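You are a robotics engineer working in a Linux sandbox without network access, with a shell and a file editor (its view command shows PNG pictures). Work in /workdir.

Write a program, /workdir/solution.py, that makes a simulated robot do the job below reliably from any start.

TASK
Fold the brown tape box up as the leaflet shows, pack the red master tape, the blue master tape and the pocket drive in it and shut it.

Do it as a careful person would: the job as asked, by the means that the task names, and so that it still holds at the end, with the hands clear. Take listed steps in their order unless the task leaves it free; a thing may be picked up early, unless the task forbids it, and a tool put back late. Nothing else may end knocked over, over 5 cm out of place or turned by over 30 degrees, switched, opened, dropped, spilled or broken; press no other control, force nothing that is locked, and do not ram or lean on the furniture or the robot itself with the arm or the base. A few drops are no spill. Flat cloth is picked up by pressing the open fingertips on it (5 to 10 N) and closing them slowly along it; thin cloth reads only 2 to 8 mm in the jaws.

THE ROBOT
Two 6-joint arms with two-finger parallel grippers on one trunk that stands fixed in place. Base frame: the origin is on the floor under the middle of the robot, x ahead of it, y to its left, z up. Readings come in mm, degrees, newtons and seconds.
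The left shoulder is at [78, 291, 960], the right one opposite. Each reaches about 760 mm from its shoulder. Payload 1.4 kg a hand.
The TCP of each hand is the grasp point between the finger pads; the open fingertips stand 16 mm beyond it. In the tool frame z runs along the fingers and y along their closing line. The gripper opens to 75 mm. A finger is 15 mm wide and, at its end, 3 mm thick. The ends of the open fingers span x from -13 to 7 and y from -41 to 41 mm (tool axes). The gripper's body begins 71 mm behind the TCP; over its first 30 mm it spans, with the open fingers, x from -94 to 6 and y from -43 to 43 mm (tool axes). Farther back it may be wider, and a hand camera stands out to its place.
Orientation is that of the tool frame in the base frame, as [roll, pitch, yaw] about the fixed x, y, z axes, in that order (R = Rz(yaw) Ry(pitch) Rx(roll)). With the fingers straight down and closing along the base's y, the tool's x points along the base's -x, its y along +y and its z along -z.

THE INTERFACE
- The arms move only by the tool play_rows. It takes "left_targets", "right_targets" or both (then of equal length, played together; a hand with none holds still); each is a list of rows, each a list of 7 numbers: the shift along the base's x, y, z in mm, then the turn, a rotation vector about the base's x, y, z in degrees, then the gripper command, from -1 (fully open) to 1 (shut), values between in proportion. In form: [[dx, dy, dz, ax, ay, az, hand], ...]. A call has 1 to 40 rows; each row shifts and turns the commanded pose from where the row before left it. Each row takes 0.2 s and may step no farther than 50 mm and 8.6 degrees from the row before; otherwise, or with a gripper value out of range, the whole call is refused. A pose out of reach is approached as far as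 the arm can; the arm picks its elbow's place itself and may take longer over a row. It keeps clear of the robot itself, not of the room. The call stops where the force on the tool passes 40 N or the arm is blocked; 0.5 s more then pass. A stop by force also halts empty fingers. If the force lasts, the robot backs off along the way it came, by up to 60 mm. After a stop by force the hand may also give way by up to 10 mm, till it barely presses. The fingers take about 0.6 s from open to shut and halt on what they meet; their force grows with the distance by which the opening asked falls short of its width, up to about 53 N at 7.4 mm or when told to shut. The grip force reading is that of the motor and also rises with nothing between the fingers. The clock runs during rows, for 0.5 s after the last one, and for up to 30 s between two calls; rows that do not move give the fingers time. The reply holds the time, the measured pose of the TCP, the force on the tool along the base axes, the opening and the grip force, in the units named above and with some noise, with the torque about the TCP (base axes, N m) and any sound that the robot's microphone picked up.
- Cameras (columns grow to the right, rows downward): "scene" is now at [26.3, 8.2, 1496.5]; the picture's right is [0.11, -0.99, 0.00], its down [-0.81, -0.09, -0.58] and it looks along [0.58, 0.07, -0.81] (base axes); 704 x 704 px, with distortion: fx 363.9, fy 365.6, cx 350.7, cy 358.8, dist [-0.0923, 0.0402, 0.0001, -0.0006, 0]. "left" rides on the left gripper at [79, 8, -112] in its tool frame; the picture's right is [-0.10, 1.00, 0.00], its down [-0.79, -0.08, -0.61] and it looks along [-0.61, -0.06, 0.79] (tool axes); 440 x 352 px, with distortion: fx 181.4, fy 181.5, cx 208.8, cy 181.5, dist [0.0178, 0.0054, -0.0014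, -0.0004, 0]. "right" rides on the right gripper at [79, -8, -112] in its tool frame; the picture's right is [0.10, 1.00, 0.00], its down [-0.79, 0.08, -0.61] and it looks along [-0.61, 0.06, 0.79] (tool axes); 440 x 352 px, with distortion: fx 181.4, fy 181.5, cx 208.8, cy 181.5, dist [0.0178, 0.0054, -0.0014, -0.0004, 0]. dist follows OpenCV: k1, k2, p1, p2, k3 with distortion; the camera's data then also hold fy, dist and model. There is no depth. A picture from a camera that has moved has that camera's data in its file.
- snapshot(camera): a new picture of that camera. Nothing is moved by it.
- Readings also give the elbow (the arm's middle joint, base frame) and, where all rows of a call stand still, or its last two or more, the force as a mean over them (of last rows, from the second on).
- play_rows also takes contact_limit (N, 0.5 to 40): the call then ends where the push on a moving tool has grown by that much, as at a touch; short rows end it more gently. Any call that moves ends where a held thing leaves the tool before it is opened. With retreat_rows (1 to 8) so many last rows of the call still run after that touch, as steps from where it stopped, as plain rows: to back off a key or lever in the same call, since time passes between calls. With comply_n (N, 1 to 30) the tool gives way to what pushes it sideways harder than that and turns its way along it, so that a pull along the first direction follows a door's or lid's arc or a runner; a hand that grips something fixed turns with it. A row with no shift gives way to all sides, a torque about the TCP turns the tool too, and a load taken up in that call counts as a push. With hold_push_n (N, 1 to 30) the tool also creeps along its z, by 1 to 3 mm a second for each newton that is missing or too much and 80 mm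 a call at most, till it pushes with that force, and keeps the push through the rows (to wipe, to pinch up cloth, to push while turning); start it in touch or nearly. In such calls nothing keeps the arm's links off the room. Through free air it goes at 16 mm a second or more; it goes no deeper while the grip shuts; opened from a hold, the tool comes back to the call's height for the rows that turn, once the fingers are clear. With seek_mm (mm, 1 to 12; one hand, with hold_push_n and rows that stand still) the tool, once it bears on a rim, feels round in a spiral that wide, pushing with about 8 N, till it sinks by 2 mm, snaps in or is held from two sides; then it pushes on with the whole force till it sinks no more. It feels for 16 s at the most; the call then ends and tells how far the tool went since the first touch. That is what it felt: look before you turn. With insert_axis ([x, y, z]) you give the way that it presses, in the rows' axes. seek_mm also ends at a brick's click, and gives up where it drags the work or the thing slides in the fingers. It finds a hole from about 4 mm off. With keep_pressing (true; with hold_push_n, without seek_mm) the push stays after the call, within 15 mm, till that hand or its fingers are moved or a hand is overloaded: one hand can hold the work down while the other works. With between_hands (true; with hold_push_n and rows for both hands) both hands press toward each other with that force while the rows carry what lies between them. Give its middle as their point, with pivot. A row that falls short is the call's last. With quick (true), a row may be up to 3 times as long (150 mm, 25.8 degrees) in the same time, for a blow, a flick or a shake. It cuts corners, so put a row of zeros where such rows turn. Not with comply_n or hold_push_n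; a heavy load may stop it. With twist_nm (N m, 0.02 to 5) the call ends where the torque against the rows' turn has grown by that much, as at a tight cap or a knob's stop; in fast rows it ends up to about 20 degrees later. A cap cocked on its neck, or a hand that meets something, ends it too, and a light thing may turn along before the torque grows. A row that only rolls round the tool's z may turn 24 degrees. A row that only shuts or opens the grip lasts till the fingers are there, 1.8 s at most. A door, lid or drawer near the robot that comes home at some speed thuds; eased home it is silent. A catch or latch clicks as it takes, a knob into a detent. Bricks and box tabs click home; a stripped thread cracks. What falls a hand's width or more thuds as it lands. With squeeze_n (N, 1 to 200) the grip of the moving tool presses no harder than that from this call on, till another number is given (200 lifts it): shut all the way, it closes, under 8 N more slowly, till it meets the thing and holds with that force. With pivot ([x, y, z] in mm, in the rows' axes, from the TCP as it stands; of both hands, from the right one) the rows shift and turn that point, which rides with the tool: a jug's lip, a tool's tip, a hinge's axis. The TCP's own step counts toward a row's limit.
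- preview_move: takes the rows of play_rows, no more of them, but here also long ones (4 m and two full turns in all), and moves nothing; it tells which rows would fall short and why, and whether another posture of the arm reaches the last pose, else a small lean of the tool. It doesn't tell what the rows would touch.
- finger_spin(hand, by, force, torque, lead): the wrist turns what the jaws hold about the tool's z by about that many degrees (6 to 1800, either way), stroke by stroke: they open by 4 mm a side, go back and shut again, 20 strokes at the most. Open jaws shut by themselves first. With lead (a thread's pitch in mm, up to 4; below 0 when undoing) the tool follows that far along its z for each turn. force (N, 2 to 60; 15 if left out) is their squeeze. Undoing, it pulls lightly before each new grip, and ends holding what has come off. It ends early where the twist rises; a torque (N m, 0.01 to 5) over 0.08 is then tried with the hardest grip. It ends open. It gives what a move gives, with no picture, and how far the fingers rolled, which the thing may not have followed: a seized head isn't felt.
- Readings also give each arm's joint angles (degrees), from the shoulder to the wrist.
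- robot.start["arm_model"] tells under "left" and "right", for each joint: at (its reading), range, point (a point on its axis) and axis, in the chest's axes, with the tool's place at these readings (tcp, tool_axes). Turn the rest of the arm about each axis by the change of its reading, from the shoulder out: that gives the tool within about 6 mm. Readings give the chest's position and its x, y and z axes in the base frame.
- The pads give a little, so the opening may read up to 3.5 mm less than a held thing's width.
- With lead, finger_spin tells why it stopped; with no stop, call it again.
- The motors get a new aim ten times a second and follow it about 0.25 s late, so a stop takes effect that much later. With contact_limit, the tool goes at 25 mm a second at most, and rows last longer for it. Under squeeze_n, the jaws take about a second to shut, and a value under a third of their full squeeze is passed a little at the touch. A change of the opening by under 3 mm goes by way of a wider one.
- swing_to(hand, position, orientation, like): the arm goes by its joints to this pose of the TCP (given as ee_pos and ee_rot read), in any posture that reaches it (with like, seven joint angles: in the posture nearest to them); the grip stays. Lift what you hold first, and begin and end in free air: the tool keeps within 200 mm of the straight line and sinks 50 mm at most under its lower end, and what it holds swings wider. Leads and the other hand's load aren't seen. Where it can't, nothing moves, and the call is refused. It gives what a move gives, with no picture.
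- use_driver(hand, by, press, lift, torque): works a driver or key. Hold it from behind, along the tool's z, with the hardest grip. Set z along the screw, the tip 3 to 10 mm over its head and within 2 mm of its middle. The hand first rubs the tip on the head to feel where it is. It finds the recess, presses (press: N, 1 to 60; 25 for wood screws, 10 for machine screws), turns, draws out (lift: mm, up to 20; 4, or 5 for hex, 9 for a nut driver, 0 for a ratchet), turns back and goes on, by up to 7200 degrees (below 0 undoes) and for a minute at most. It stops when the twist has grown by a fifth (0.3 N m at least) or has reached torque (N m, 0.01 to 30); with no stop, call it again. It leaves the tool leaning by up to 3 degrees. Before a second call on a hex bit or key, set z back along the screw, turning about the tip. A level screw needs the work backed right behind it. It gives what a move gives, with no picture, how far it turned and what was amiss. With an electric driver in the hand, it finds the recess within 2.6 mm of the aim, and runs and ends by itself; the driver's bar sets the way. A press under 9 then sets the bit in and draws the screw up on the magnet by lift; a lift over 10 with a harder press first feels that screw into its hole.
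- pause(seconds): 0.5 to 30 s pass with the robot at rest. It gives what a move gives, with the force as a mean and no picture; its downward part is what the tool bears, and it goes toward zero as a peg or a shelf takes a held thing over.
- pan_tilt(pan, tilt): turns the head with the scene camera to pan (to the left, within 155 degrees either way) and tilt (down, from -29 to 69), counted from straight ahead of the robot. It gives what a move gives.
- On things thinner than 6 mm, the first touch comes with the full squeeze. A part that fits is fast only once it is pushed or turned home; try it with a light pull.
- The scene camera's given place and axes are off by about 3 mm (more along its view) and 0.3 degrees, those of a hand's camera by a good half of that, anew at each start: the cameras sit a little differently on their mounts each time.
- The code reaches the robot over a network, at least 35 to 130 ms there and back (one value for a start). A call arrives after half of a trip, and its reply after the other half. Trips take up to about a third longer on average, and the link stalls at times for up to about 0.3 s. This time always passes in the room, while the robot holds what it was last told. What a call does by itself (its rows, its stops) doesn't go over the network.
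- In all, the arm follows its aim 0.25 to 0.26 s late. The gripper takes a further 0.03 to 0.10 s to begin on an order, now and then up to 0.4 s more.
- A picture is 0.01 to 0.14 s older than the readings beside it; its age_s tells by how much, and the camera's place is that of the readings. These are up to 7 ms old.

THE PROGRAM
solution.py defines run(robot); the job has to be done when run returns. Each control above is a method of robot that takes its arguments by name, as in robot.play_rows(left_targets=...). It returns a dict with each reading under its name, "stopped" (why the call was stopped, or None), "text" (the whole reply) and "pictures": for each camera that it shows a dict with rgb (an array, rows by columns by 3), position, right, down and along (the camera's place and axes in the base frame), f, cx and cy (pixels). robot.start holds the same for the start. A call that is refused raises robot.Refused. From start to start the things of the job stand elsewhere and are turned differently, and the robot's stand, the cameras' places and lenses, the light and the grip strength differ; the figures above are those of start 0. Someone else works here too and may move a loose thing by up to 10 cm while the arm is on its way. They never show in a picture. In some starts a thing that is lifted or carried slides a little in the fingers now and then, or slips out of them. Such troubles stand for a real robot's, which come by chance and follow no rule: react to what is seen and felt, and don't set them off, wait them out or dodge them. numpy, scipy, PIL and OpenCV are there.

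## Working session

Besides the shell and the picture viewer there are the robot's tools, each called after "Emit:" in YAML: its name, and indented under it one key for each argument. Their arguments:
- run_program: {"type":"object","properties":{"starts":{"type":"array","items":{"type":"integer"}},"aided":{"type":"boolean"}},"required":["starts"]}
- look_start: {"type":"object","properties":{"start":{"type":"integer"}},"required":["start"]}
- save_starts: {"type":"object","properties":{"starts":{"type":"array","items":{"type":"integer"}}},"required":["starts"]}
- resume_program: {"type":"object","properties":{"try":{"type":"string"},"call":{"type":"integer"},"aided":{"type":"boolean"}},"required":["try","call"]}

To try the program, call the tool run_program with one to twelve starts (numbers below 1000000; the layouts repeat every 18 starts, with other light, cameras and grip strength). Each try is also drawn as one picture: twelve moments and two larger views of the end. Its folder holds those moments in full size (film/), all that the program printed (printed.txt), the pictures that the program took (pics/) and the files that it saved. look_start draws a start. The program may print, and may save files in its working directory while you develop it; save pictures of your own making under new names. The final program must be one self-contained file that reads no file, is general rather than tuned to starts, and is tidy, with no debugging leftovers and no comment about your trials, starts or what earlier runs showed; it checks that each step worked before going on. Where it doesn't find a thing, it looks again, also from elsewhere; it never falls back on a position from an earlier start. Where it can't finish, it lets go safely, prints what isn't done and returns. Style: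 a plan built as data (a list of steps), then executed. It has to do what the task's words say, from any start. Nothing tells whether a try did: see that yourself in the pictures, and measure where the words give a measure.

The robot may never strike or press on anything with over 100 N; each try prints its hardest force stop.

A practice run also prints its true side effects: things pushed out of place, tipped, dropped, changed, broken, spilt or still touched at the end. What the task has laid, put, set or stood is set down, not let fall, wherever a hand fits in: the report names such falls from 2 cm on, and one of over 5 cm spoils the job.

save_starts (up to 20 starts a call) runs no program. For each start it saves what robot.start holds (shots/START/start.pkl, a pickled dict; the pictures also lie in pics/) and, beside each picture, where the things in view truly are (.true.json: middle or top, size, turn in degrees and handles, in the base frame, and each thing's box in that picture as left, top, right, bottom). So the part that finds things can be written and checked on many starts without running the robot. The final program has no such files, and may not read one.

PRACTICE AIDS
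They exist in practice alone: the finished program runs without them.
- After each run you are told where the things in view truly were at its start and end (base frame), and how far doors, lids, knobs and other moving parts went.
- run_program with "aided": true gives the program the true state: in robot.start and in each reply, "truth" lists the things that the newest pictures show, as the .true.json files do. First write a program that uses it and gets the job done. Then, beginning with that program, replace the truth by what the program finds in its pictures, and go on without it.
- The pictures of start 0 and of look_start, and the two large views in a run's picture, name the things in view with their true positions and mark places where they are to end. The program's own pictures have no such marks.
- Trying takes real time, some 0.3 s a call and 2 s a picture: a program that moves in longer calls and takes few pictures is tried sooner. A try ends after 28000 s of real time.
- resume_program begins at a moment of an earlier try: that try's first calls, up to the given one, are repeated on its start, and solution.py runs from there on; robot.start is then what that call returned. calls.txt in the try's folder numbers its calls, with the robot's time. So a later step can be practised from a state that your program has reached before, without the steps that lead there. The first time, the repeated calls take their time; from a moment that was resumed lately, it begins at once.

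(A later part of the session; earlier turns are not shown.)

```bash
cd /workdir; for r in 063_start5 063_start0 063_start13 064_start7 063_start2; do echo "--- $r"; sed -n '/hinge error/,/shut r/p' runs/$r/log.txt | grep -v "held thing" | tail -n +5 | sed 's/ r want \[[^]]*\]//; s/box([^ ]* //' | cut -c1-110 | head -13; done
```

```text
--- 063_start5
#331 d123 r24 m170 o0 is [ -8 -87  74] F [-1 -7  3] w61 WT=36 
#332 d134 r23 m170 o1 is [ -8 -83  72] F [ 0 -8  3] w58 WT=47 
#333 d150 r23 m170 o1 is [ -8 -79  67] F [-1 -7  4] w55 WT=60 
#334 d165 r29 m170 o2 is [ -9 -69  64] F [-1 -4  4] w49 WT=69 IW=13 
#335 d182 r29 m170 o1 is [ -9 -67  56] F [ 0 -2  3] w46 nFE=95 WT=84 fS=89 IW=11 fFE=97 
#336 f[0. 0.] is [  -9 -103   35] F [-1 -4  7] w40 nFE=92 WT=98 fS=90 IW=18 fFE=92 
#337 f[0. 0.] is [  -9 -102   24] F [2 2 2] w36 IW=42 
#338 f[ 0. -0.] is [ -10 -102   16] F [ 0 -1  4] w27 IW=59 
#339 f[ 0. -1.] is [ -10 -100   15] F [ 2 -3  7] w25 nFE=90 WT=93 IW=66 fFE=90 
#340 shut is [  -9 -102   16] F [ 2 -2  2] w9 WT=71 fS=88 IW=109 
--- 063_start0
#310 d137 r25 m170 o-0 is [-11 -78  72] F [-2 -5  4] w59 WT=34 
#311 d149 r24 m170 o-0 is [-12 -75  68] F [-2 -5  5] w54 WT=46 
#312 d165 r24 m170 o0 is [-12 -72  63] F [-1 -4  5] w50 nFE=92 WT=62 fFE=93 
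#313 d182 r24 m170 o1 is [-11 -70  55] F [-2 -4  7] w45 WT=80 
#314 d199 r38 m170 o4 is [-12 -57  44] F [-3 -2  5] w43 WT=98 fFE=92 fS=90 
#315 f[0. 0.] is [-12 -95  30] F [-1 -2  5] w40 nFE=90 IW=20 fFE=90 
#317 f[0. 1.] is [-12 -95  21] F [-3 -2  6] w33 IW=43 
#318 f[0. 1.] is [-12 -95  17] F [-2 -4  5] w26 IW=56 
#319 f[0. 0.] is [-11 -93  16] F [-1 -4  4] w23 IW=61 
#320 shut is [-11 -93  18] F [3 0 3] w8 WT=72 IW=108 fS=88 
--- 063_start13
#232 d136 r25 m170 o1 is [-10 -81  72] F [-1 -6  3] w59 WT=38 fFE=95 
#233 d151 r23 m170 o1 is [-10 -78  67] F [-2 -5  4] w54 WT=51 fFE=97 
#234 d161 r23 m170 o1 is [-11 -75  64] F [-4 -7  6] w49 WT=60 
#235 d167 r23 m170 o1 is [-10 -74  62] F [ 2 -5  6] w46 WT=65 IW=12 
#236 d172 r24 m170 o2 is [-10 -73  60] F [-3 -7  9] w44 WT=68 IW=14 fS=85 
#237 d174 r25 m170 o4 is [-10 -72  59] F [-1 -6  7] w42 WT=70 IW=16 
#238 d179 r28 m205 o4 is [-11 -68  57] F [-1 -4  9] w42 IW=21 
#239 d191 r39 m205 o4 is [-11 -57  49] F [-4 -4  6] w43 WT=72 IW=34 fFE=94 fS=87 
#241 f[0. 0.] is [ -11 -100   24] F [-2 -4  5] w37 FW=89 WT=75 IW=60 fFE=91 
#242 f[0. 2.] is [-11 -99  24] F [1 0 2] w40 WT=79 IW=55 
#243 f[0. 3.] is [ -11 -101   24] F [-1 -2  2] w37 IW=57 fFE=89 
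#245 f[0. 5.] is [ -11 -100   24] F [-1 -3  2] w31 WT=83 IW=62 fS=88 
#247 f[0. 5.] is [-10 -99  24] F [ 0 -3  4] w24 WT=91 
--- 064_start7
#266 d139 r22 m170 o2 is [ -9 -82  70] F [-2 -7  1] w58 IW=11 WT=36 
#267 d157 r22 m170 o2 is [ -8 -77  64] F [ 0 -6  4] w54 WT=53 
#268 d167 r22 m170 o2 is [ -8 -75  61] F [-1 -5  7] w47 nFE=106 WT=60 
#269 d174 r22 m170 o3 is [ -8 -74  59] F [-1 -8  8] w44 nFE=98 IW=14 WT=64 
#270 d179 r22 m170 o5 is [ -8 -74  57] F [-1 -7  9] w43 nFE=90 IW=18 WT=67 
#271 d183 r25 m170 o6 is [ -8 -70  55] F [-1 -6  8] w43 IW=22 
#272 d195 r39 m170 o6 is [-10 -57  47] F [ 0 -3  5] w43 IW=34 WT=70 fS=86 fFE=95 
#274 f[0. 0.] is [ -11 -101   24] F [3 0 4] w39 IW=54 WT=78 FW=88 fFE=90 
#275 f[0. 2.] is [ -11 -101   25] F [-2 -2  3] w39  
#276 f[0. 3.] is [ -11 -102   26] F [3 2 2] w39  
#278 f[0. 5.] is [  -9 -101   24] F [-1 -4  3] w33 IW=57 WT=84 fS=89 
#280 f[0. 5.] is [  -9 -101   24] F [-2 -5  4] w25 IW=62 WT=89 FW=90 
#281 f[0. 3.] is [  -9 -100   20] F [3 0 5] w26 WT=92 
--- 063_start2
#258 d152 r39 m170 o-2 is [-10 -64  74] F [-1 -1  4] w54 nFE=93 WT=50 fFE=93 
#259 d164 r37 m170 o-2 is [ -9 -62  67] F [-1  0  5] w50 nFE=90 WT=61 
#260 d180 r30 m170 o-2 is [ -9 -67  56] F [0 0 4] w46 WT=83 FW=84 fFE=89 
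#261 f[0. 0.] is [  -9 -101   39] F [ 0 -2  6] w39 IW=22 WT=90 fS=90 
#262 f[ 0. -1.] is [ -11 -101   14] F [3 2 4] w26 IW=60 WT=97 FW=90 
#263 f[0. 0.] is [-12 -97  10] F [-4 -4  3] w26 IW=63 
#266 f[0. 1.] is [ -9 -93  11] F [-4 -3  3] w24 IW=81 WT=81 
#267 shut is [ -8 -94  13] F [2 1 1] w8 IW=109 WT=71 fS=88 
```

Emit:
run_program:
  starts: [192,193,194,195,196,197,210,211,212,213,214,215]

```text
start 192: the program ran to its end; ended at 1090 s after 563 calls; force stops 1, the hardest at 40 N; side effects: none; picture: runs/066_start192/film.png
truly, at the start (base frame, mm): brown tape box middle [363.0, 146.0, 751.0], turned -14.0 degrees; master tape middle [302.0, -277.0, 758.0], turned 100.0 degrees; brown tape box inside top [363.0, 148.0, 753.0], turned -14.0 degrees; master tape middle [303.0, -181.0, 758.0], turned 171.0 degrees; pocket drive middle [416.0, -202.0, 758.0], turned 146.0 degrees; brown tape box left front ear middle [220.0, 55.0, 751.0], turned to -0.0 degrees (shut 90.0, open 0.0); brown tape box front wall middle [334.0, 28.0, 751.0], turned to -0.0 degrees (shut 90.0, open 0.0); brown tape box wall top middle [327.0, 0.0, 751.0], turned to -0.0 degrees (shut 90.0, open 0.0); brown tape box inner wall middle [320.0, -28.0, 751.0], turned to 0.0 degrees (shut 90.0, open 0.0); brown tape box left side middle [249.0, 174.0, 751.0], turned to 0.0 degrees (shut 90.0, open 0.0); brown tape box right front ear middle [448.0, 0.0, 751.0], turned to -0.0 degrees (shut 90.0, open 0.0); brown tape box right side middle [477.0, 119.0, 751.0], turned to 0.0 degrees (shut 90.0, open 0.0); brown tape box left back ear middle [278.0, 292.0, 751.0], turned to 0.0 degrees (shut 90.0, open 0.0); brown tape box back wall middle [391.0, 265.0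, 751.0], turned to -0.0 degrees (shut 90.0, open 0.0); brown tape box right back ear middle [505.0, 237.0, 751.0], turned to 0.0 degrees (shut 90.0, open 0.0); brown tape box left lid wing middle [316.0, 408.0, 751.0], turned to 0.0 degrees (shut 90.0, open 0.0)
truly, at the end (base frame, mm): brown tape box middle [402.0, -62.0, 751.0], turned 0.0 degrees; master tape middle [440.0, -96.0, 761.0], turned -91.0 degrees; brown tape box inside top [402.0, -61.0, 753.0], turned 0.0 degrees; master tape middle [363.0, -93.0, 761.0], turned -91.0 degrees; pocket drive middle [397.0, -12.0, 761.0], turned 179.0 degrees; brown tape box wall top middle [402.0, -156.0, 803.0], turned to 88.9 degrees (shut 90.0, open 0.0); brown tape box front wall middle [402.0, -159.0, 777.0], turned to 89.4 degrees (shut 90.0, open 0.0); brown tape box inner wall middle [402.0, -152.0, 778.0], turned to 90.3 degrees (shut 90.0, open 0.0); brown tape box lid flap middle [402.0, -148.0, 775.0], turned to 85.4 degrees (shut 90.0, open 0.0)
truly, parts that move: brown tape box left front ear turns from 90 (shut) to 0 (open) degrees: -0 at the start, -4.9 to 151.8 on the way, 89.6 at the end; brown tape box front wall turns from 90 (shut) to 0 (open) degrees: -0 at the start, -1.4 to 91.4 on the way, 89.4 at the end; brown tape box wall top turns from 90 (shut) to 0 (open) degrees: -0 at the start, -0.2 to 98.4 on the way, 88.9 at the end; brown tape box inner wall turns from 90 (shut) to 0 (open) degrees: 0 at the start, -0.1 to 110.3 on the way, 90.3 at the end; brown tape box left side turns from 90 (shut) to 0 (open) degrees: 0 at the start, 0 to 138.7 on the way, 90.2 at the end; brown tape box right front ear turns from 90 (shut) to 0 (open) degrees: -0 at the start, -14.9 to 151.2 on the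 way, 89.6 at the end; brown tape box right side turns from 90 (shut) to 0 (open) degrees: 0 at the start, 0 to 141.8 on the way, 89.6 at the end; brown tape box left back ear turns from 90 (shut) to 0 (open) degrees: 0 at the start, -4.5 to 165 on the way, 92.8 at the end
The box is folded, packed and shut.

start 193: the program ran to its end; ended at 1091 s after 551 calls; force stops 0; side effects: none; picture: runs/066_start193/film.png
truly, at the start (base frame, mm): brown tape box middle [535.0, 28.0, 752.0], turned 28.0 degrees; master tape middle [396.0, -310.0, 758.0], turned 153.0 degrees; brown tape box inside top [534.0, 29.0, 753.0], turned 28.0 degrees; master tape middle [507.0, -436.0, 758.0], turned 161.0 degrees; pocket drive middle [591.0, -269.0, 758.0], turned -122.0 degrees; brown tape box left back ear middle [374.0, 79.0, 752.0], turned to -0.0 degrees (shut 90.0, open 0.0); brown tape box left lid wing middle [326.0, 191.0, 751.0], turned to 0.0 degrees (shut 90.0, open 0.0); brown tape box left side middle [432.0, -28.0, 752.0], turned to -0.0 degrees (shut 90.0, open 0.0); brown tape box left front ear middle [490.0, -136.0, 752.0], turned to 0.0 degrees (shut 90.0, open 0.0); brown tape box back wall middle [477.0, 135.0, 752.0], turned to -0.1 degrees (shut 90.0, open 0.0); brown tape box lid middle [422.0, 238.0, 751.0], turned to 0.1 degrees (shut 90.0, open 0.0); brown tape box lid flap middle [368.0, 337.0, 751.0], turned to -0.0 degrees (shut 90.0, open 0.0); brown tape box front wall middle [593.0, -80.0, 752.0], turned to 0.0 degrees (shut 90.0, open 0.0); brown tape box wall top middle [607.0, -105.0, 752.0], turned to 0.0 degrees (shut 90.0, open 0.0); brown tape box inner wall middle [620.0, -130.0, 752.0], turned to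 0.0 degrees (shut 90.0, open 0.0); brown tape box right back ear middle [580.0, 191.0, 752.0], turned to -0.0 degrees (shut 90.0, open 0.0)
truly, at the end (base frame, mm): brown tape box middle [403.0, -62.0, 751.0], turned 0.0 degrees; master tape middle [440.0, -93.0, 761.0], turned -90.0 degrees; brown tape box inside top [403.0, -60.0, 753.0], turned 0.0 degrees; master tape middle [361.0, -92.0, 761.0], turned -93.0 degrees; pocket drive middle [397.0, -9.0, 761.0], turned 180.0 degrees; brown tape box wall top middle [403.0, -155.0, 803.0], turned to 80.1 degrees (shut 90.0, open 0.0); brown tape box front wall middle [403.0, -159.0, 777.0], turned to 89.5 degrees (shut 90.0, open 0.0); brown tape box inner wall middle [403.0, -151.0, 779.0], turned to 98.9 degrees (shut 90.0, open 0.0); brown tape box lid flap middle [403.0, -147.0, 775.0], turned to 85.5 degrees (shut 90.0, open 0.0); brown tape box right front ear middle [465.0, -155.0, 777.0], turned to 89.6 degrees (shut 90.0, open 0.0)
truly, parts that move: brown tape box left back ear turns from 90 (shut) to 0 (open) degrees: -0 at the start, -17 to 164.4 on the way, 92.3 at the end; brown tape box left lid wing turns from 90 (shut) to 0 (open) degrees: 0 at the start, 0 to 162.5 on the way, 92.9 at the end; brown tape box left side turns from 90 (shut) to 0 (open) degrees: -0 at the start, -0 to 142.4 on the way, 90 at the end; brown tape box left front ear turns from 90 (shut) to 0 (open) degrees: 0 at the start, -17 to 152.1 on the way, 89.6 at the end; brown tape box back wall turns from 90 (shut) to 0 (open) degrees: -0.1 at the start, -1 to 90.5 on the way, 87.7 at the end; brown tape box lid turns from 90 (shut) to 0 (open) degrees: 0.1 at the start, -1.3 to 94.4 on the way, 94.3 at the end; brown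 tape box lid flap turns from 90 (shut) to 0 (open) degrees: -0 at the start, -0 to 124.2 on the way, 85.5 at the end; brown tape box front wall turns from 90 (shut) to 0 (open) degrees: 0 at the start, -1.5 to 91.2 on the way, 89.5 at the end
The box is folded, packed and shut.

start 194: the program ran to its end; ended at 1101 s after 576 calls; force stops 3, the hardest at 40 N; side effects: none; picture: runs/066_start194/film.png
truly, at the start (base frame, mm): brown tape box middle [331.0, 69.0, 751.0], turned 7.0 degrees; master tape middle [359.0, -167.0, 760.0], turned -66.0 degrees; brown tape box inside top [331.0, 70.0, 753.0], turned 7.0 degrees; master tape middle [283.0, -289.0, 758.0], turned 136.0 degrees; pocket drive middle [508.0, -250.0, 760.0], turned 91.0 degrees; brown tape box left side middle [215.0, 54.0, 751.0], turned to -0.0 degrees (shut 90.0, open 0.0); brown tape box front wall middle [347.0, -53.0, 751.0], turned to -0.0 degrees (shut 90.0, open 0.0); brown tape box left front ear middle [231.0, -68.0, 751.0], turned to -0.0 degrees (shut 90.0, open 0.0); brown tape box wall top middle [350.0, -81.0, 751.0], turned to -0.0 degrees (shut 90.0, open 0.0); brown tape box inner wall middle [354.0, -110.0, 751.0], turned to 0.0 degrees (shut 90.0, open 0.0); brown tape box back wall middle [316.0, 190.0, 751.0], turned to 0.0 degrees (shut 90.0, open 0.0); brown tape box left back ear middle [200.0, 175.0, 751.0], turned to 0.0 degrees (shut 90.0, open 0.0); brown tape box right side middle [448.0, 83.0, 751.0], turned to -0.0 degrees (shut 90.0, open 0.0); brown tape box right front ear middle [463.0, -38.0, 751.0], turned to -0.0 degrees (shut 90.0, open 0.0); brown tape box right back ear middle [432.0, 204.0, 751.0], turned to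 0.0 degrees (shut 90.0, open 0.0); brown tape box lid middle [302.0, 306.0, 751.0], turned to 0.0 degrees (shut 90.0, open 0.0)
truly, at the end (base frame, mm): brown tape box middle [400.0, -70.0, 751.0], turned -1.0 degrees; master tape middle [437.0, -104.0, 761.0], turned 87.0 degrees; brown tape box inside top [400.0, -69.0, 753.0], turned -1.0 degrees; master tape middle [360.0, -100.0, 761.0], turned -91.0 degrees; pocket drive middle [388.0, -23.0, 761.0], turned 177.0 degrees; brown tape box wall top middle [399.0, -164.0, 803.0], turned to 89.9 degrees (shut 90.0, open 0.0); brown tape box front wall middle [399.0, -167.0, 777.0], turned to 89.4 degrees (shut 90.0, open 0.0); brown tape box inner wall middle [399.0, -160.0, 777.0], turned to 89.3 degrees (shut 90.0, open 0.0); brown tape box lid flap middle [399.0, -155.0, 775.0], turned to 85.4 degrees (shut 90.0, open 0.0); brown tape box right front ear middle [461.0, -164.0, 777.0], turned to 89.6 degrees (shut 90.0, open 0.0); brown tape box left side middle [308.0, -69.0, 777.0], turned to 90.3 degrees (shut 90.0, open 0.0)
truly, parts that move: brown tape box left side turns from 90 (shut) to 0 (open) degrees: -0 at the start, -0 to 146.2 on the way, 90.3 at the end; brown tape box front wall turns from 90 (shut) to 0 (open) degrees: -0 at the start, -6.6 to 91.3 on the way, 89.4 at the end; brown tape box left front ear turns from 90 (shut) to 0 (open) degrees: -0 at the start, -22.6 to 152.9 on the way, 89.6 at the end; brown tape box wall top turns from 90 (shut) to 0 (open) degrees: -0 at the start, -0.2 to 98.4 on the way, 89.9 at the end; brown tape box inner wall turns from 90 (shut) to 0 (open) degrees: 0 at the start, 0 to 110.3 on the way, 89.3 at the end; brown tape box back wall turns from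 90 (shut) to 0 (open) degrees: 0 at the start, -1.7 to 90.5 on the way, 87.7 at the end; brown tape box left back ear turns from 90 (shut) to 0 (open) degrees: 0 at the start, -22.9 to 164.5 on the way, 92.4 at the end; brown tape box right side turns from 90 (shut) to 0 (open) degrees: -0 at the start, -0 to 146.6 on the way, 89.6 at the end
The box is folded, packed and shut.

start 195: the program ran to its end; ended at 1072 s after 553 calls; force stops 0; side effects: none; picture: runs/066_start195/film.png
truly, at the start (base frame, mm): brown tape box middle [537.0, 145.0, 751.0], turned 27.0 degrees; master tape middle [456.0, -270.0, 758.0], turned -42.0 degrees; brown tape box inside top [537.0, 146.0, 753.0], turned 27.0 degrees; master tape middle [650.0, -115.0, 758.0], turned -119.0 degrees; pocket drive middle [450.0, -161.0, 758.0], turned 171.0 degrees; brown tape box left back ear middle [378.0, 199.0, 751.0], turned to 0.0 degrees (shut 90.0, open 0.0); brown tape box left side middle [433.0, 91.0, 751.0], turned to 0.0 degrees (shut 90.0, open 0.0); brown tape box left front ear middle [490.0, -18.0, 751.0], turned to -0.0 degrees (shut 90.0, open 0.0); brown tape box left lid wing middle [331.0, 311.0, 751.0], turned to 0.0 degrees (shut 90.0, open 0.0); brown tape box back wall middle [481.0, 253.0, 751.0], turned to -0.0 degrees (shut 90.0, open 0.0); brown tape box lid middle [427.0, 357.0, 751.0], turned to 0.0 degrees (shut 90.0, open 0.0); brown tape box front wall middle [594.0, 36.0, 751.0], turned to -0.0 degrees (shut 90.0, open 0.0); brown tape box wall top middle [607.0, 11.0, 751.0], turned to -0.0 degrees (shut 90.0, open 0.0); brown tape box inner wall middle [620.0, -15.0, 751.0], turned to -0.0 degrees (shut 90.0, open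 0.0)
truly, at the end (base frame, mm): brown tape box middle [403.0, -65.0, 751.0], turned -1.0 degrees; master tape middle [439.0, -99.0, 761.0], turned 90.0 degrees; brown tape box inside top [403.0, -63.0, 753.0], turned -1.0 degrees; master tape middle [364.0, -101.0, 761.0], turned -91.0 degrees; pocket drive middle [396.0, -15.0, 761.0], turned 179.0 degrees; brown tape box wall top middle [402.0, -158.0, 803.0], turned to 89.1 degrees (shut 90.0, open 0.0); brown tape box front wall middle [402.0, -162.0, 777.0], turned to 89.4 degrees (shut 90.0, open 0.0); brown tape box inner wall middle [402.0, -155.0, 777.0], turned to 90.1 degrees (shut 90.0, open 0.0); brown tape box lid flap middle [402.0, -150.0, 775.0], turned to 85.4 degrees (shut 90.0, open 0.0); brown tape box right front ear middle [465.0, -159.0, 777.0], turned to 89.6 degrees (shut 90.0, open 0.0); brown tape box left side middle [312.0, -64.0, 777.0], turned to 90.8 degrees (shut 90.0, open 0.0)
truly, parts that move: brown tape box left back ear turns from 90 (shut) to 0 (open) degrees: 0 at the start, -20.4 to 164.7 on the way, 92.5 at the end; brown tape box left side turns from 90 (shut) to 0 (open) degrees: 0 at the start, 0 to 145 on the way, 90.8 at the end; brown tape box left front ear turns from 90 (shut) to 0 (open) degrees: -0 at the start, -20.2 to 151.7 on the way, 89.6 at the end; brown tape box left lid wing turns from 90 (shut) to 0 (open) degrees: 0 at the start, 0 to 164.1 on the way, 93.4 at the end; brown tape box back wall turns from 90 (shut) to 0 (open) degrees: -0 at the start, -2 to 90.5 on the way, 87.7 at the end; brown tape box lid turns from 90 (shut) to 0 (open) degrees: 0 at the start, -1.3 to 94.4 on the way, 94.4 at the end; brown tape box front wall turns from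 90 (shut) to 0 (open) degrees: -0 at the start, -1.1 to 91.3 on the way, 89.4 at the end; brown tape box wall top turns from 90 (shut) to 0 (open) degrees: -0 at the start, -0.3 to 98.3 on the way, 89.1 at the end
trouble: a move was stopped: stopped in row 8 (right hand): the held thing left the tool; the commanded pose is now the measured one
The box is folded, packed and shut.

start 196: the program ran to its end; ended at 1181 s after 595 calls; force stops 0; side effects: none; picture: runs/066_start196/film.png
truly, at the start (base frame, mm): brown tape box middle [425.0, 139.0, 751.0], turned 21.0 degrees; master tape middle [351.0, -312.0, 758.0], turned -113.0 degrees; brown tape box inside top [424.0, 140.0, 753.0], turned 21.0 degrees; master tape middle [351.0, -173.0, 758.0], turned 123.0 degrees; pocket drive middle [569.0, -156.0, 758.0], turned -60.0 degrees; brown tape box left side middle [316.0, 96.0, 751.0], turned to 0.0 degrees (shut 90.0, open 0.0); brown tape box left front ear middle [361.0, -18.0, 751.0], turned to -0.0 degrees (shut 90.0, open 0.0); brown tape box left back ear middle [272.0, 209.0, 751.0], turned to 0.0 degrees (shut 90.0, open 0.0); brown tape box front wall middle [470.0, 25.0, 751.0], turned to -0.0 degrees (shut 90.0, open 0.0); brown tape box wall top middle [480.0, -2.0, 751.0], turned to -0.0 degrees (shut 90.0, open 0.0); brown tape box back wall middle [380.0, 253.0, 751.0], turned to -0.0 degrees (shut 90.0, open 0.0); brown tape box inner wall middle [491.0, -28.0, 751.0], turned to 0.0 degrees (shut 90.0, open 0.0); brown tape box right side middle [534.0, 181.0, 751.0], turned to 0.0 degrees (shut 90.0, open 0.0); brown tape box right front ear middle [579.0, 67.0, 751.0], turned to -0.0 degrees (shut 90.0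, open 0.0); brown tape box left lid wing middle [237.0, 326.0, 751.0], turned to 0.0 degrees (shut 90.0, open 0.0); brown tape box right back ear middle [490.0, 295.0, 751.0], turned to 0.0 degrees (shut 90.0, open 0.0)
truly, at the end (base frame, mm): brown tape box middle [396.0, -66.0, 751.0], turned 0.0 degrees; master tape middle [429.0, -95.0, 761.0], turned -89.0 degrees; brown tape box inside top [396.0, -65.0, 753.0], turned 0.0 degrees; master tape middle [351.0, -104.0, 761.0], turned -92.0 degrees; pocket drive middle [378.0, -28.0, 761.0], turned -179.0 degrees; brown tape box wall top middle [396.0, -160.0, 802.0], turned to 92.6 degrees (shut 90.0, open 0.0); brown tape box front wall middle [396.0, -163.0, 777.0], turned to 89.5 degrees (shut 90.0, open 0.0); brown tape box inner wall middle [396.0, -156.0, 777.0], turned to 86.6 degrees (shut 90.0, open 0.0); brown tape box lid flap middle [396.0, -151.0, 775.0], turned to 85.4 degrees (shut 90.0, open 0.0)
truly, parts that move: brown tape box left side turns from 90 (shut) to 0 (open) degrees: 0 at the start, 0 to 145 on the way, 89.7 at the end; brown tape box left front ear turns from 90 (shut) to 0 (open) degrees: -0 at the start, -23.9 to 152.2 on the way, 89.6 at the end; brown tape box left back ear turns from 90 (shut) to 0 (open) degrees: 0 at the start, -23.9 to 164.5 on the way, 92.7 at the end; brown tape box front wall turns from 90 (shut) to 0 (open) degrees: -0 at the start, -3.3 to 91.2 on the way, 89.5 at the end; brown tape box wall top turns from 90 (shut) to 0 (open) degrees: -0 at the start, -0.2 to 98.5 on the way, 92.6 at the end; brown tape box back wall turns from 90 (shut) to 0 (open) degrees: -0 at the start, -1.9 to 1.5 on the way, 0 at the end; brown tape box inner wall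 turns from 90 (shut) to 0 (open) degrees: 0 at the start, -0.1 to 109.1 on the way, 86.6 at the end; brown tape box right side turns from 90 (shut) to 0 (open) degrees: 0 at the start, 0 to 145.7 on the way, 89.7 at the end
The box is folded, packed and shut.

start 197: the program ran to its end; ended at 1696 s after 819 calls; force stops 1, the hardest at 40 N; side effects: none; picture: runs/066_start197/film.png
truly, at the start (base frame, mm): brown tape box middle [497.0, 71.0, 751.0], turned 4.0 degrees; master tape middle [485.0, -302.0, 758.0], turned -7.0 degrees; brown tape box inside top [496.0, 73.0, 753.0], turned 4.0 degrees; master tape middle [592.0, -222.0, 758.0], turned 120.0 degrees; pocket drive middle [731.0, -131.0, 758.0], turned 126.0 degrees; brown tape box left side middle [380.0, 63.0, 751.0], turned to 0.0 degrees (shut 90.0, open 0.0); brown tape box left back ear middle [372.0, 185.0, 751.0], turned to 0.0 degrees (shut 90.0, open 0.0); brown tape box left front ear middle [388.0, -59.0, 751.0], turned to -0.0 degrees (shut 90.0, open 0.0); brown tape box back wall middle [488.0, 193.0, 751.0], turned to -0.0 degrees (shut 90.0, open 0.0); brown tape box front wall middle [505.0, -51.0, 751.0], turned to -0.0 degrees (shut 90.0, open 0.0); brown tape box left lid wing middle [373.0, 306.0, 751.0], turned to 0.0 degrees (shut 90.0, open 0.0); brown tape box wall top middle [507.0, -79.0, 751.0], turned to -0.0 degrees (shut 90.0, open 0.0); brown tape box inner wall middle [509.0, -108.0, 751.0], turned to 0.0 degrees (shut 90.0, open 0.0); brown tape box lid middle [480.0, 310.0, 751.0], turned to 0.0 degrees (shut 90.0, open 0.0); brown tape box right side middle [613.0, 79.0, 751.0], turned to 0.0 degrees (shut 90.0, open 0.0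); brown tape box right back ear middle [605.0, 201.0, 751.0], turned to 0.0 degrees (shut 90.0, open 0.0)
truly, at the end (base frame, mm): brown tape box middle [425.0, -53.0, 751.0], turned 0.0 degrees; master tape middle [461.0, -84.0, 761.0], turned 87.0 degrees; brown tape box inside top [425.0, -52.0, 753.0], turned 0.0 degrees; master tape middle [382.0, -81.0, 761.0], turned -90.0 degrees; pocket drive middle [419.0, -4.0, 761.0], turned -2.0 degrees; brown tape box wall top middle [424.0, -147.0, 802.0], turned to 91.4 degrees (shut 90.0, open 0.0); brown tape box front wall middle [424.0, -150.0, 777.0], turned to 89.5 degrees (shut 90.0, open 0.0); brown tape box inner wall middle [424.0, -143.0, 777.0], turned to 87.8 degrees (shut 90.0, open 0.0); brown tape box lid flap middle [424.0, -138.0, 775.0], turned to 85.4 degrees (shut 90.0, open 0.0)
truly, parts that move: brown tape box left side turns from 90 (shut) to 0 (open) degrees: 0 at the start, 0 to 136.1 on the way, 90.6 at the end; brown tape box left back ear turns from 90 (shut) to 0 (open) degrees: 0 at the start, -4.3 to 164.9 on the way, 93.1 at the end; brown tape box left front ear turns from 90 (shut) to 0 (open) degrees: -0 at the start, -4.4 to 151.7 on the way, 89.6 at the end; brown tape box back wall turns from 90 (shut) to 0 (open) degrees: -0 at the start, -1.3 to 90.5 on the way, 87.7 at the end; brown tape box front wall turns from 90 (shut) to 0 (open) degrees: -0 at the start, -2 to 90.8 on the way, 89.5 at the end; brown tape box left lid wing turns from 90 (shut) to 0 (open) degrees: 0 at the start, 0 to 163.5 on the way, 92.7 at the end; brown tape box wall top turns from 90 (shut) to 0 (open) degrees: -0 at the start, -0.2 to 97.7 on the way, 91.4 at the end; brown tape box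 inner wall turns from 90 (shut) to 0 (open) degrees: 0 at the start, 0 to 108.9 on the way, 87.8 at the end
trouble: the things could not be put aside
The box is folded, packed and shut.

start 210: the program ran to its end; ended at 1153 s after 572 calls; force stops 0; side effects: none; picture: runs/066_start210/film.png
truly, at the start (base frame, mm): brown tape box middle [363.0, 147.0, 751.0], turned -14.0 degrees; master tape middle [302.0, -277.0, 758.0], turned 100.0 degrees; brown tape box inside top [363.0, 148.0, 753.0], turned -14.0 degrees; master tape middle [303.0, -181.0, 758.0], turned 171.0 degrees; pocket drive middle [416.0, -202.0, 758.0], turned 146.0 degrees; brown tape box left front ear middle [220.0, 55.0, 751.0], turned to -0.0 degrees (shut 90.0, open 0.0); brown tape box front wall middle [334.0, 28.0, 751.0], turned to -0.0 degrees (shut 90.0, open 0.0); brown tape box wall top middle [327.0, 0.0, 751.0], turned to -0.0 degrees (shut 90.0, open 0.0); brown tape box inner wall middle [320.0, -28.0, 751.0], turned to 0.0 degrees (shut 90.0, open 0.0); brown tape box left side middle [249.0, 174.0, 751.0], turned to 0.0 degrees (shut 90.0, open 0.0); brown tape box right front ear middle [448.0, 0.0, 751.0], turned to -0.0 degrees (shut 90.0, open 0.0); brown tape box right side middle [477.0, 119.0, 751.0], turned to 0.0 degrees (shut 90.0, open 0.0); brown tape box left back ear middle [278.0, 292.0, 751.0], turned to 0.0 degrees (shut 90.0, open 0.0); brown tape box back wall middle [391.0, 265.0, 751.0], turned to -0.0 degrees (shut 90.0, open 0.0); brown tape box right back ear middle [505.0, 237.0, 751.0], turned to 0.0 degrees (shut 90.0, open 0.0); brown tape box left lid wing middle [316.0, 408.0, 751.0], turned to 0.0 degrees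 (shut 90.0, open 0.0)
truly, at the end (base frame, mm): brown tape box middle [391.0, -71.0, 751.0], turned 0.0 degrees; master tape middle [428.0, -106.0, 761.0], turned -88.0 degrees; brown tape box inside top [391.0, -69.0, 753.0], turned 0.0 degrees; master tape middle [351.0, -105.0, 761.0], turned -92.0 degrees; pocket drive middle [384.0, -22.0, 761.0], turned -179.0 degrees; brown tape box wall top middle [391.0, -164.0, 803.0], turned to 89.2 degrees (shut 90.0, open 0.0); brown tape box front wall middle [391.0, -168.0, 777.0], turned to 89.4 degrees (shut 90.0, open 0.0); brown tape box inner wall middle [391.0, -161.0, 777.0], turned to 90.0 degrees (shut 90.0, open 0.0); brown tape box lid flap middle [391.0, -156.0, 775.0], turned to 85.4 degrees (shut 90.0, open 0.0); brown tape box right front ear middle [453.0, -165.0, 777.0], turned to 89.6 degrees (shut 90.0, open 0.0); brown tape box left side middle [300.0, -70.0, 777.0], turned to 90.1 degrees (shut 90.0, open 0.0)
truly, parts that move: brown tape box left front ear turns from 90 (shut) to 0 (open) degrees: -0 at the start, -8.3 to 151.8 on the way, 89.6 at the end; brown tape box front wall turns from 90 (shut) to 0 (open) degrees: -0 at the start, -1.8 to 91.3 on the way, 89.4 at the end; brown tape box wall top turns from 90 (shut) to 0 (open) degrees: -0 at the start, -0.2 to 98.2 on the way, 89.2 at the end; brown tape box inner wall turns from 90 (shut) to 0 (open) degrees: 0 at the start, 0 to 111.2 on the way, 90 at the end; brown tape box left side turns from 90 (shut) to 0 (open) degrees: 0 at the start, 0 to 139 on the way, 90.1 at the end; brown tape box right front ear turns from 90 (shut) to 0 (open) degrees: -0 at the start, -22.1 to 145.4 on the way, 89.6 at the end; brown tape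 box right side turns from 90 (shut) to 0 (open) degrees: 0 at the start, 0 to 144.4 on the way, 89.6 at the end; brown tape box left back ear turns from 90 (shut) to 0 (open) degrees: 0 at the start, -7.4 to 164.3 on the way, 92.6 at the end
trouble: a move was stopped: stopped in row 8 (right hand): the held thing left the tool; the commanded pose is now the measured one
The box is folded, packed and shut.

start 211: the program ran to its end; ended at 1267 s after 631 calls; force stops 1, the hardest at 40 N; side effects: none; picture: runs/066_start211/film.png
truly, at the start (base frame, mm): brown tape box middle [535.0, 28.0, 752.0], turned 28.0 degrees; master tape middle [396.0, -310.0, 758.0], turned 153.0 degrees; brown tape box inside top [534.0, 29.0, 753.0], turned 28.0 degrees; master tape middle [507.0, -436.0, 758.0], turned 161.0 degrees; pocket drive middle [591.0, -269.0, 758.0], turned -122.0 degrees; brown tape box left back ear middle [374.0, 79.0, 752.0], turned to -0.0 degrees (shut 90.0, open 0.0); brown tape box left side middle [432.0, -28.0, 752.0], turned to -0.0 degrees (shut 90.0, open 0.0); brown tape box left lid wing middle [326.0, 191.0, 751.0], turned to 0.0 degrees (shut 90.0, open 0.0); brown tape box back wall middle [477.0, 135.0, 752.0], turned to -0.1 degrees (shut 90.0, open 0.0); brown tape box left front ear middle [490.0, -136.0, 752.0], turned to 0.0 degrees (shut 90.0, open 0.0); brown tape box lid middle [422.0, 238.0, 751.0], turned to 0.1 degrees (shut 90.0, open 0.0); brown tape box front wall middle [593.0, -80.0, 752.0], turned to 0.0 degrees (shut 90.0, open 0.0); brown tape box lid flap middle [368.0, 337.0, 751.0], turned to -0.0 degrees (shut 90.0, open 0.0); brown tape box wall top middle [607.0, -105.0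, 752.0], turned to 0.0 degrees (shut 90.0, open 0.0); brown tape box right back ear middle [580.0, 191.0, 752.0], turned to -0.0 degrees (shut 90.0, open 0.0); brown tape box inner wall middle [620.0, -130.0, 752.0], turned to 0.0 degrees (shut 90.0, open 0.0)
truly, at the end (base frame, mm): brown tape box middle [400.0, -66.0, 751.0], turned 0.0 degrees; master tape middle [436.0, -98.0, 761.0], turned -93.0 degrees; brown tape box inside top [400.0, -64.0, 753.0], turned 0.0 degrees; master tape middle [361.0, -98.0, 761.0], turned -90.0 degrees; pocket drive middle [392.0, -16.0, 761.0], turned -180.0 degrees; brown tape box wall top middle [400.0, -159.0, 803.0], turned to 89.1 degrees (shut 90.0, open 0.0); brown tape box front wall middle [400.0, -162.0, 777.0], turned to 89.4 degrees (shut 90.0, open 0.0); brown tape box inner wall middle [400.0, -155.0, 778.0], turned to 90.1 degrees (shut 90.0, open 0.0); brown tape box lid flap middle [400.0, -151.0, 775.0], turned to 85.5 degrees (shut 90.0, open 0.0); brown tape box right front ear middle [463.0, -159.0, 777.0], turned to 89.6 degrees (shut 90.0, open 0.0)
truly, parts that move: brown tape box left back ear turns from 90 (shut) to 0 (open) degrees: -0 at the start, -18.5 to 164.8 on the way, 92.5 at the end; brown tape box left side turns from 90 (shut) to 0 (open) degrees: -0 at the start, -0 to 143 on the way, 91.1 at the end; brown tape box left lid wing turns from 90 (shut) to 0 (open) degrees: 0 at the start, 0 to 161.7 on the way, 92.2 at the end; brown tape box back wall turns from 90 (shut) to 0 (open) degrees: -0.1 at the start, -1.1 to 90.5 on the way, 87.6 at the end; brown tape box left front ear turns from 90 (shut) to 0 (open) degrees: 0 at the start, -18.6 to 151.7 on the way, 89.6 at the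 end; brown tape box lid turns from 90 (shut) to 0 (open) degrees: 0.1 at the start, -1.1 to 94.4 on the way, 94.3 at the end; brown tape box front wall turns from 90 (shut) to 0 (open) degrees: 0 at the start, -1.9 to 90.9 on the way, 89.4 at the end; brown tape box lid flap turns from 90 (shut) to 0 (open) degrees: -0 at the start, -0 to 124 on the way, 85.5 at the end
trouble: a move was stopped: stopped in row 2 (left hand): the force on the tool passed its limit at 40 N (the readings are from after the stop); the commanded pose is now the measured one
The box is folded, packed and shut.

start 212: the program ran to its end; ended at 1195 s after 600 calls; force stops 1, the hardest at 40 N; side effects: none; picture: runs/066_start212/film.png
truly, at the start (base frame, mm): brown tape box middle [331.0, 69.0, 751.0], turned 7.0 degrees; master tape middle [359.0, -167.0, 760.0], turned -66.0 degrees; brown tape box inside top [331.0, 70.0, 753.0], turned 7.0 degrees; master tape middle [283.0, -289.0, 758.0], turned 136.0 degrees; pocket drive middle [508.0, -250.0, 760.0], turned 91.0 degrees; brown tape box left side middle [215.0, 54.0, 751.0], turned to -0.0 degrees (shut 90.0, open 0.0); brown tape box front wall middle [347.0, -53.0, 751.0], turned to -0.0 degrees (shut 90.0, open 0.0); brown tape box left front ear middle [231.0, -68.0, 751.0], turned to -0.0 degrees (shut 90.0, open 0.0); brown tape box back wall middle [316.0, 190.0, 751.0], turned to 0.0 degrees (shut 90.0, open 0.0); brown tape box left back ear middle [200.0, 175.0, 751.0], turned to 0.0 degrees (shut 90.0, open 0.0); brown tape box wall top middle [350.0, -81.0, 751.0], turned to -0.0 degrees (shut 90.0, open 0.0); brown tape box right side middle [448.0, 83.0, 751.0], turned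 to -0.0 degrees (shut 90.0, open 0.0); brown tape box inner wall middle [354.0, -110.0, 751.0], turned to 0.0 degrees (shut 90.0, open 0.0); brown tape box right front ear middle [463.0, -38.0, 751.0], turned to -0.0 degrees (shut 90.0, open 0.0); brown tape box right back ear middle [432.0, 204.0, 751.0], turned to 0.0 degrees (shut 90.0, open 0.0); brown tape box lid middle [302.0, 306.0, 751.0], turned to 0.0 degrees (shut 90.0, open 0.0)
truly, at the end (base frame, mm): brown tape box middle [400.0, -59.0, 751.0], turned 0.0 degrees; master tape middle [439.0, -91.0, 761.0], turned 89.0 degrees; brown tape box inside top [400.0, -57.0, 753.0], turned 0.0 degrees; master tape middle [361.0, -94.0, 761.0], turned -91.0 degrees; pocket drive middle [392.0, -13.0, 761.0], turned 179.0 degrees; brown tape box wall top middle [400.0, -153.0, 803.0], turned to 88.4 degrees (shut 90.0, open 0.0); brown tape box front wall middle [400.0, -156.0, 777.0], turned to 89.4 degrees (shut 90.0, open 0.0); brown tape box inner wall middle [400.0, -149.0, 778.0], turned to 90.8 degrees (shut 90.0, open 0.0); brown tape box lid flap middle [400.0, -144.0, 775.0], turned to 85.4 degrees (shut 90.0, open 0.0)
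truly, parts that move: brown tape box left side turns from 90 (shut) to 0 (open) degrees: -0 at the start, -0 to 146 on the way, 90.5 at the end; brown tape box front wall turns from 90 (shut) to 0 (open) degrees: -0 at the start, -2.9 to 90.6 on the way, 89.4 at the end; brown tape box left front ear turns from 90 (shut) to 0 (open) degrees: -0 at the start, -22.2 to 152.1 on the way, 89.6 at the end; brown tape box back wall turns from 90 (shut) to 0 (open) degrees: 0 at the start, -1.6 to 90.5 on the way, 87.7 at the end; brown tape box left back ear turns from 90 (shut) to 0 (open) degrees: 0 at the start, -22.5 to 164.9 on the way, 92.8 at the end; brown tape box wall top turns from 90 (shut) to 0 (open) degrees: -0 at the start, -0.3 to 98.6 on the way, 88.4 at the end; brown tape box right side turns from 90 (shut) to 0 (open) degrees: -0 at the start, -0 to 149.2 on the way, 89.6 at the end; brown tape box inner wall turns from 90 (shut) to 0 (open) degrees: 0 at the start, 0 to 110.2 on the way, 90.8 at the end
The box is folded, packed and shut.

start 213: the program ran to its end; ended at 1291 s after 669 calls; force stops 2, the hardest at 40 N; side effects: none; picture: runs/066_start213/film.png
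truly, at the start (base frame, mm): brown tape box middle [537.0, 145.0, 751.0], turned 27.0 degrees; master tape middle [456.0, -270.0, 758.0], turned -42.0 degrees; brown tape box inside top [537.0, 146.0, 753.0], turned 27.0 degrees; master tape middle [650.0, -115.0, 758.0], turned -119.0 degrees; pocket drive middle [450.0, -161.0, 758.0], turned 171.0 degrees; brown tape box left back ear middle [378.0, 199.0, 751.0], turned to 0.0 degrees (shut 90.0, open 0.0); brown tape box left side middle [433.0, 91.0, 751.0], turned to 0.0 degrees (shut 90.0, open 0.0); brown tape box left lid wing middle [331.0, 311.0, 751.0], turned to 0.0 degrees (shut 90.0, open 0.0); brown tape box back wall middle [481.0, 253.0, 751.0], turned to -0.0 degrees (shut 90.0, open 0.0); brown tape box left front ear middle [490.0, -18.0, 751.0], turned to -0.0 degrees (shut 90.0, open 0.0); brown tape box lid middle [427.0, 357.0, 751.0], turned to 0.0 degrees (shut 90.0, open 0.0); brown tape box front wall middle [594.0, 36.0, 751.0], turned to -0.0 degrees (shut 90.0, open 0.0); brown tape box wall top middle [607.0, 11.0, 751.0], turned to -0.0 degrees (shut 90.0, open 0.0); brown tape box right back ear middle [585.0, 307.0, 751.0], turned to 0.0 degrees (shut 90.0, open 0.0); brown tape box inner wall middle [620.0, -15.0, 751.0], turned to -0.0 degrees (shut 90.0, open 0.0); brown tape box right side middle [641.0, 199.0, 751.0], turned to 0.0 degrees (shut 90.0, open 0.0)
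truly, at the end (base frame, mm): brown tape box middle [401.0, -64.0, 751.0], turned -1.0 degrees; master tape middle [439.0, -100.0, 761.0], turned 86.0 degrees; brown tape box inside top [401.0, -63.0, 753.0], turned -1.0 degrees; master tape middle [361.0, -98.0, 761.0], turned -91.0 degrees; pocket drive middle [392.0, -15.0, 761.0], turned 180.0 degrees; brown tape box wall top middle [400.0, -158.0, 803.0], turned to 87.7 degrees (shut 90.0, open 0.0); brown tape box front wall middle [400.0, -161.0, 777.0], turned to 89.4 degrees (shut 90.0, open 0.0); brown tape box inner wall middle [400.0, -154.0, 778.0], turned to 91.5 degrees (shut 90.0, open 0.0); brown tape box lid flap middle [400.0, -150.0, 775.0], turned to 85.5 degrees (shut 90.0, open 0.0); brown tape box right front ear middle [462.0, -158.0, 777.0], turned to 89.6 degrees (shut 90.0, open 0.0)
truly, parts that move: brown tape box left back ear turns from 90 (shut) to 0 (open) degrees: 0 at the start, -22.9 to 164.7 on the way, 92.5 at the end; brown tape box left side turns from 90 (shut) to 0 (open) degrees: 0 at the start, 0 to 146.3 on the way, 90.9 at the end; brown tape box left lid wing turns from 90 (shut) to 0 (open) degrees: 0 at the start, 0 to 162.5 on the way, 93.1 at the end; brown tape box back wall turns from 90 (shut) to 0 (open) degrees: -0 at the start, -1.5 to 90.5 on the way, 87.7 at the end; brown tape box left front ear turns from 90 (shut) to 0 (open) degrees: -0 at the start, -22.6 to 152 on the way, 89.6 at the end; brown tape box lid turns from 90 (shut) to 0 (open) degrees: 0 at the start, -1.2 to 94.4 on the way, 94.3 at the end; brown tape box front wall turns from 90 (shut) to 0 (open) degrees: -0 at the start, -3.4 to 91.4 on the way, 89.4 at the end; brown tape box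 wall top turns from 90 (shut) to 0 (open) degrees: -0 at the start, -0.3 to 98.5 on the way, 87.7 at the end
trouble: a move was stopped: stopped in row 1 (right hand): the held thing left the tool; the commanded pose is now the measured one
trouble: a move was stopped: stopped in row 4 (right hand): the force on the tool passed its limit at 40 N (the readings are from after the stop); the commanded pose is now the measured one
The box is folded, packed and shut.

start 214: the program ran to its end; ended at 1122 s after 589 calls; force stops 0; side effects: none; picture: runs/066_start214/film.png
truly, at the start (base frame, mm): brown tape box middle [425.0, 139.0, 751.0], turned 21.0 degrees; master tape middle [351.0, -312.0, 758.0], turned -113.0 degrees; brown tape box inside top [424.0, 140.0, 753.0], turned 21.0 degrees; master tape middle [351.0, -173.0, 758.0], turned 123.0 degrees; pocket drive middle [569.0, -156.0, 758.0], turned -60.0 degrees; brown tape box left side middle [316.0, 96.0, 751.0], turned to 0.0 degrees (shut 90.0, open 0.0); brown tape box left back ear middle [272.0, 209.0, 751.0], turned to 0.0 degrees (shut 90.0, open 0.0); brown tape box left front ear middle [361.0, -18.0, 751.0], turned to -0.0 degrees (shut 90.0, open 0.0); brown tape box back wall middle [381.0, 252.0, 751.0], turned to -0.0 degrees (shut 90.0, open 0.0); brown tape box front wall middle [470.0, 25.0, 751.0], turned to -0.0 degrees (shut 90.0, open 0.0); brown tape box wall top middle [480.0, -2.0, 751.0], turned to -0.0 degrees (shut 90.0, open 0.0); brown tape box left lid wing middle [237.0, 326.0, 751.0], turned to 0.0 degrees (shut 90.0, open 0.0); brown tape box inner wall middle [491.0, -29.0, 751.0], turned to 0.0 degrees (shut 90.0, open 0.0); brown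 tape box lid middle [338.0, 361.0, 751.0], turned to 0.0 degrees (shut 90.0, open 0.0); brown tape box right side middle [534.0, 181.0, 751.0], turned to 0.0 degrees (shut 90.0, open 0.0); brown tape box right back ear middle [490.0, 295.0, 751.0], turned to 0.0 degrees (shut 90.0, open 0.0)
truly, at the end (base frame, mm): brown tape box middle [399.0, -64.0, 751.0], turned 0.0 degrees; master tape middle [435.0, -97.0, 761.0], turned -91.0 degrees; brown tape box inside top [399.0, -63.0, 753.0], turned 0.0 degrees; master tape middle [356.0, -95.0, 761.0], turned -91.0 degrees; pocket drive middle [394.0, -15.0, 761.0], turned 0.0 degrees; brown tape box wall top middle [399.0, -158.0, 802.0], turned to 92.3 degrees (shut 90.0, open 0.0); brown tape box front wall middle [399.0, -161.0, 777.0], turned to 89.5 degrees (shut 90.0, open 0.0); brown tape box inner wall middle [399.0, -154.0, 777.0], turned to 86.9 degrees (shut 90.0, open 0.0); brown tape box lid flap middle [399.0, -150.0, 775.0], turned to 85.6 degrees (shut 90.0, open 0.0)
truly, parts that move: brown tape box left side turns from 90 (shut) to 0 (open) degrees: 0 at the start, 0 to 144.9 on the way, 90.1 at the end; brown tape box left back ear turns from 90 (shut) to 0 (open) degrees: 0 at the start, -23.6 to 164.7 on the way, 92.5 at the end; brown tape box left front ear turns from 90 (shut) to 0 (open) degrees: -0 at the start, -23.7 to 152.4 on the way, 89.6 at the end; brown tape box back wall turns from 90 (shut) to 0 (open) degrees: -0 at the start, -2.1 to 1.4 on the way, 0 at the end; brown tape box front wall turns from 90 (shut) to 0 (open) degrees: -0 at the start, -2.9 to 91 on the way, 89.5 at the end; brown tape box wall top turns from 90 (shut) to 0 (open) degrees: -0 at the start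, -0.2 to 98.4 on the way, 92.3 at the end; brown tape box left lid wing turns from 90 (shut) to 0 (open) degrees: 0 at the start, 0 to 164 on the way, 93.9 at the end; brown tape box inner wall turns from 90 (shut) to 0 (open) degrees: 0 at the start, 0 to 109.5 on the way, 86.9 at the end
The box is folded, packed and shut.

start 215: the program ran to its end; ended at 1370 s after 707 calls; force stops 1, the hardest at 40 N; side effects: none; picture: runs/066_start215/film.png
truly, at the start (base frame, mm): brown tape box middle [497.0, 71.0, 751.0], turned 4.0 degrees; master tape middle [485.0, -302.0, 758.0], turned -7.0 degrees; brown tape box inside top [496.0, 73.0, 753.0], turned 4.0 degrees; master tape middle [592.0, -222.0, 758.0], turned 120.0 degrees; pocket drive middle [731.0, -131.0, 758.0], turned 126.0 degrees; brown tape box left side middle [380.0, 63.0, 751.0], turned to 0.0 degrees (shut 90.0, open 0.0); brown tape box left back ear middle [372.0, 185.0, 751.0], turned to 0.0 degrees (shut 90.0, open 0.0); brown tape box left front ear middle [388.0, -59.0, 751.0], turned to -0.0 degrees (shut 90.0, open 0.0); brown tape box back wall middle [488.0, 193.0, 751.0], turned to -0.0 degrees (shut 90.0, open 0.0); brown tape box left lid wing middle [373.0, 306.0, 751.0], turned to 0.0 degrees (shut 90.0, open 0.0); brown tape box front wall middle [505.0, -51.0, 751.0], turned to -0.0 degrees (shut 90.0, open 0.0); brown tape box inner wall middle [509.0, -108.0, 751.0], turned to 0.0 degrees (shut 90.0, open 0.0); brown tape box wall top middle [507.0, -79.0, 751.0], turned to -0.0 degrees (shut 90.0, open 0.0); brown tape box lid middle [480.0, 310.0, 751.0], turned to 0.0 degrees (shut 90.0, open 0.0); brown tape box right side middle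 [613.0, 79.0, 751.0], turned to 0.0 degrees (shut 90.0, open 0.0); brown tape box right back ear middle [605.0, 201.0, 751.0], turned to 0.0 degrees (shut 90.0, open 0.0)
truly, at the end (base frame, mm): brown tape box middle [424.0, -63.0, 751.0], turned 0.0 degrees; master tape middle [459.0, -93.0, 761.0], turned 90.0 degrees; brown tape box inside top [424.0, -61.0, 753.0], turned 0.0 degrees; master tape middle [383.0, -97.0, 761.0], turned 90.0 degrees; pocket drive middle [422.0, -11.0, 761.0], turned -179.0 degrees; brown tape box wall top middle [424.0, -157.0, 802.0], turned to 90.6 degrees (shut 90.0, open 0.0); brown tape box front wall middle [424.0, -160.0, 777.0], turned to 89.4 degrees (shut 90.0, open 0.0); brown tape box inner wall middle [424.0, -153.0, 777.0], turned to 88.6 degrees (shut 90.0, open 0.0); brown tape box lid flap middle [424.0, -148.0, 776.0], turned to 85.6 degrees (shut 90.0, open 0.0)
truly, parts that move: brown tape box left side turns from 90 (shut) to 0 (open) degrees: 0 at the start, 0 to 142.2 on the way, 89.9 at the end; brown tape box left back ear turns from 90 (shut) to 0 (open) degrees: 0 at the start, -16.5 to 165 on the way, 92.6 at the end; brown tape box left front ear turns from 90 (shut) to 0 (open) degrees: -0 at the start, -16.5 to 151.1 on the way, 89.6 at the end; brown tape box back wall turns from 90 (shut) to 0 (open) degrees: -0 at the start, -0.4 to 1.6 on the way, 0 at the end; brown tape box left lid wing turns from 90 (shut) to 0 (open) degrees: 0 at the start, 0 to 163 on the way, 92.5 at the end; brown tape box front wall turns from 90 (shut) to 0 (open) degrees: -0 at the start, -6.2 to 91.1 on the way, 89.4 at the end; brown tape box inner wall turns from 90 (shut) to 0 (open) degrees: 0 at the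 start, -0.1 to 109.7 on the way, 88.6 at the end; brown tape box wall top turns from 90 (shut) to 0 (open) degrees: -0 at the start, -0.2 to 98.4 on the way, 90.6 at the end
The box is folded, packed and shut.
```

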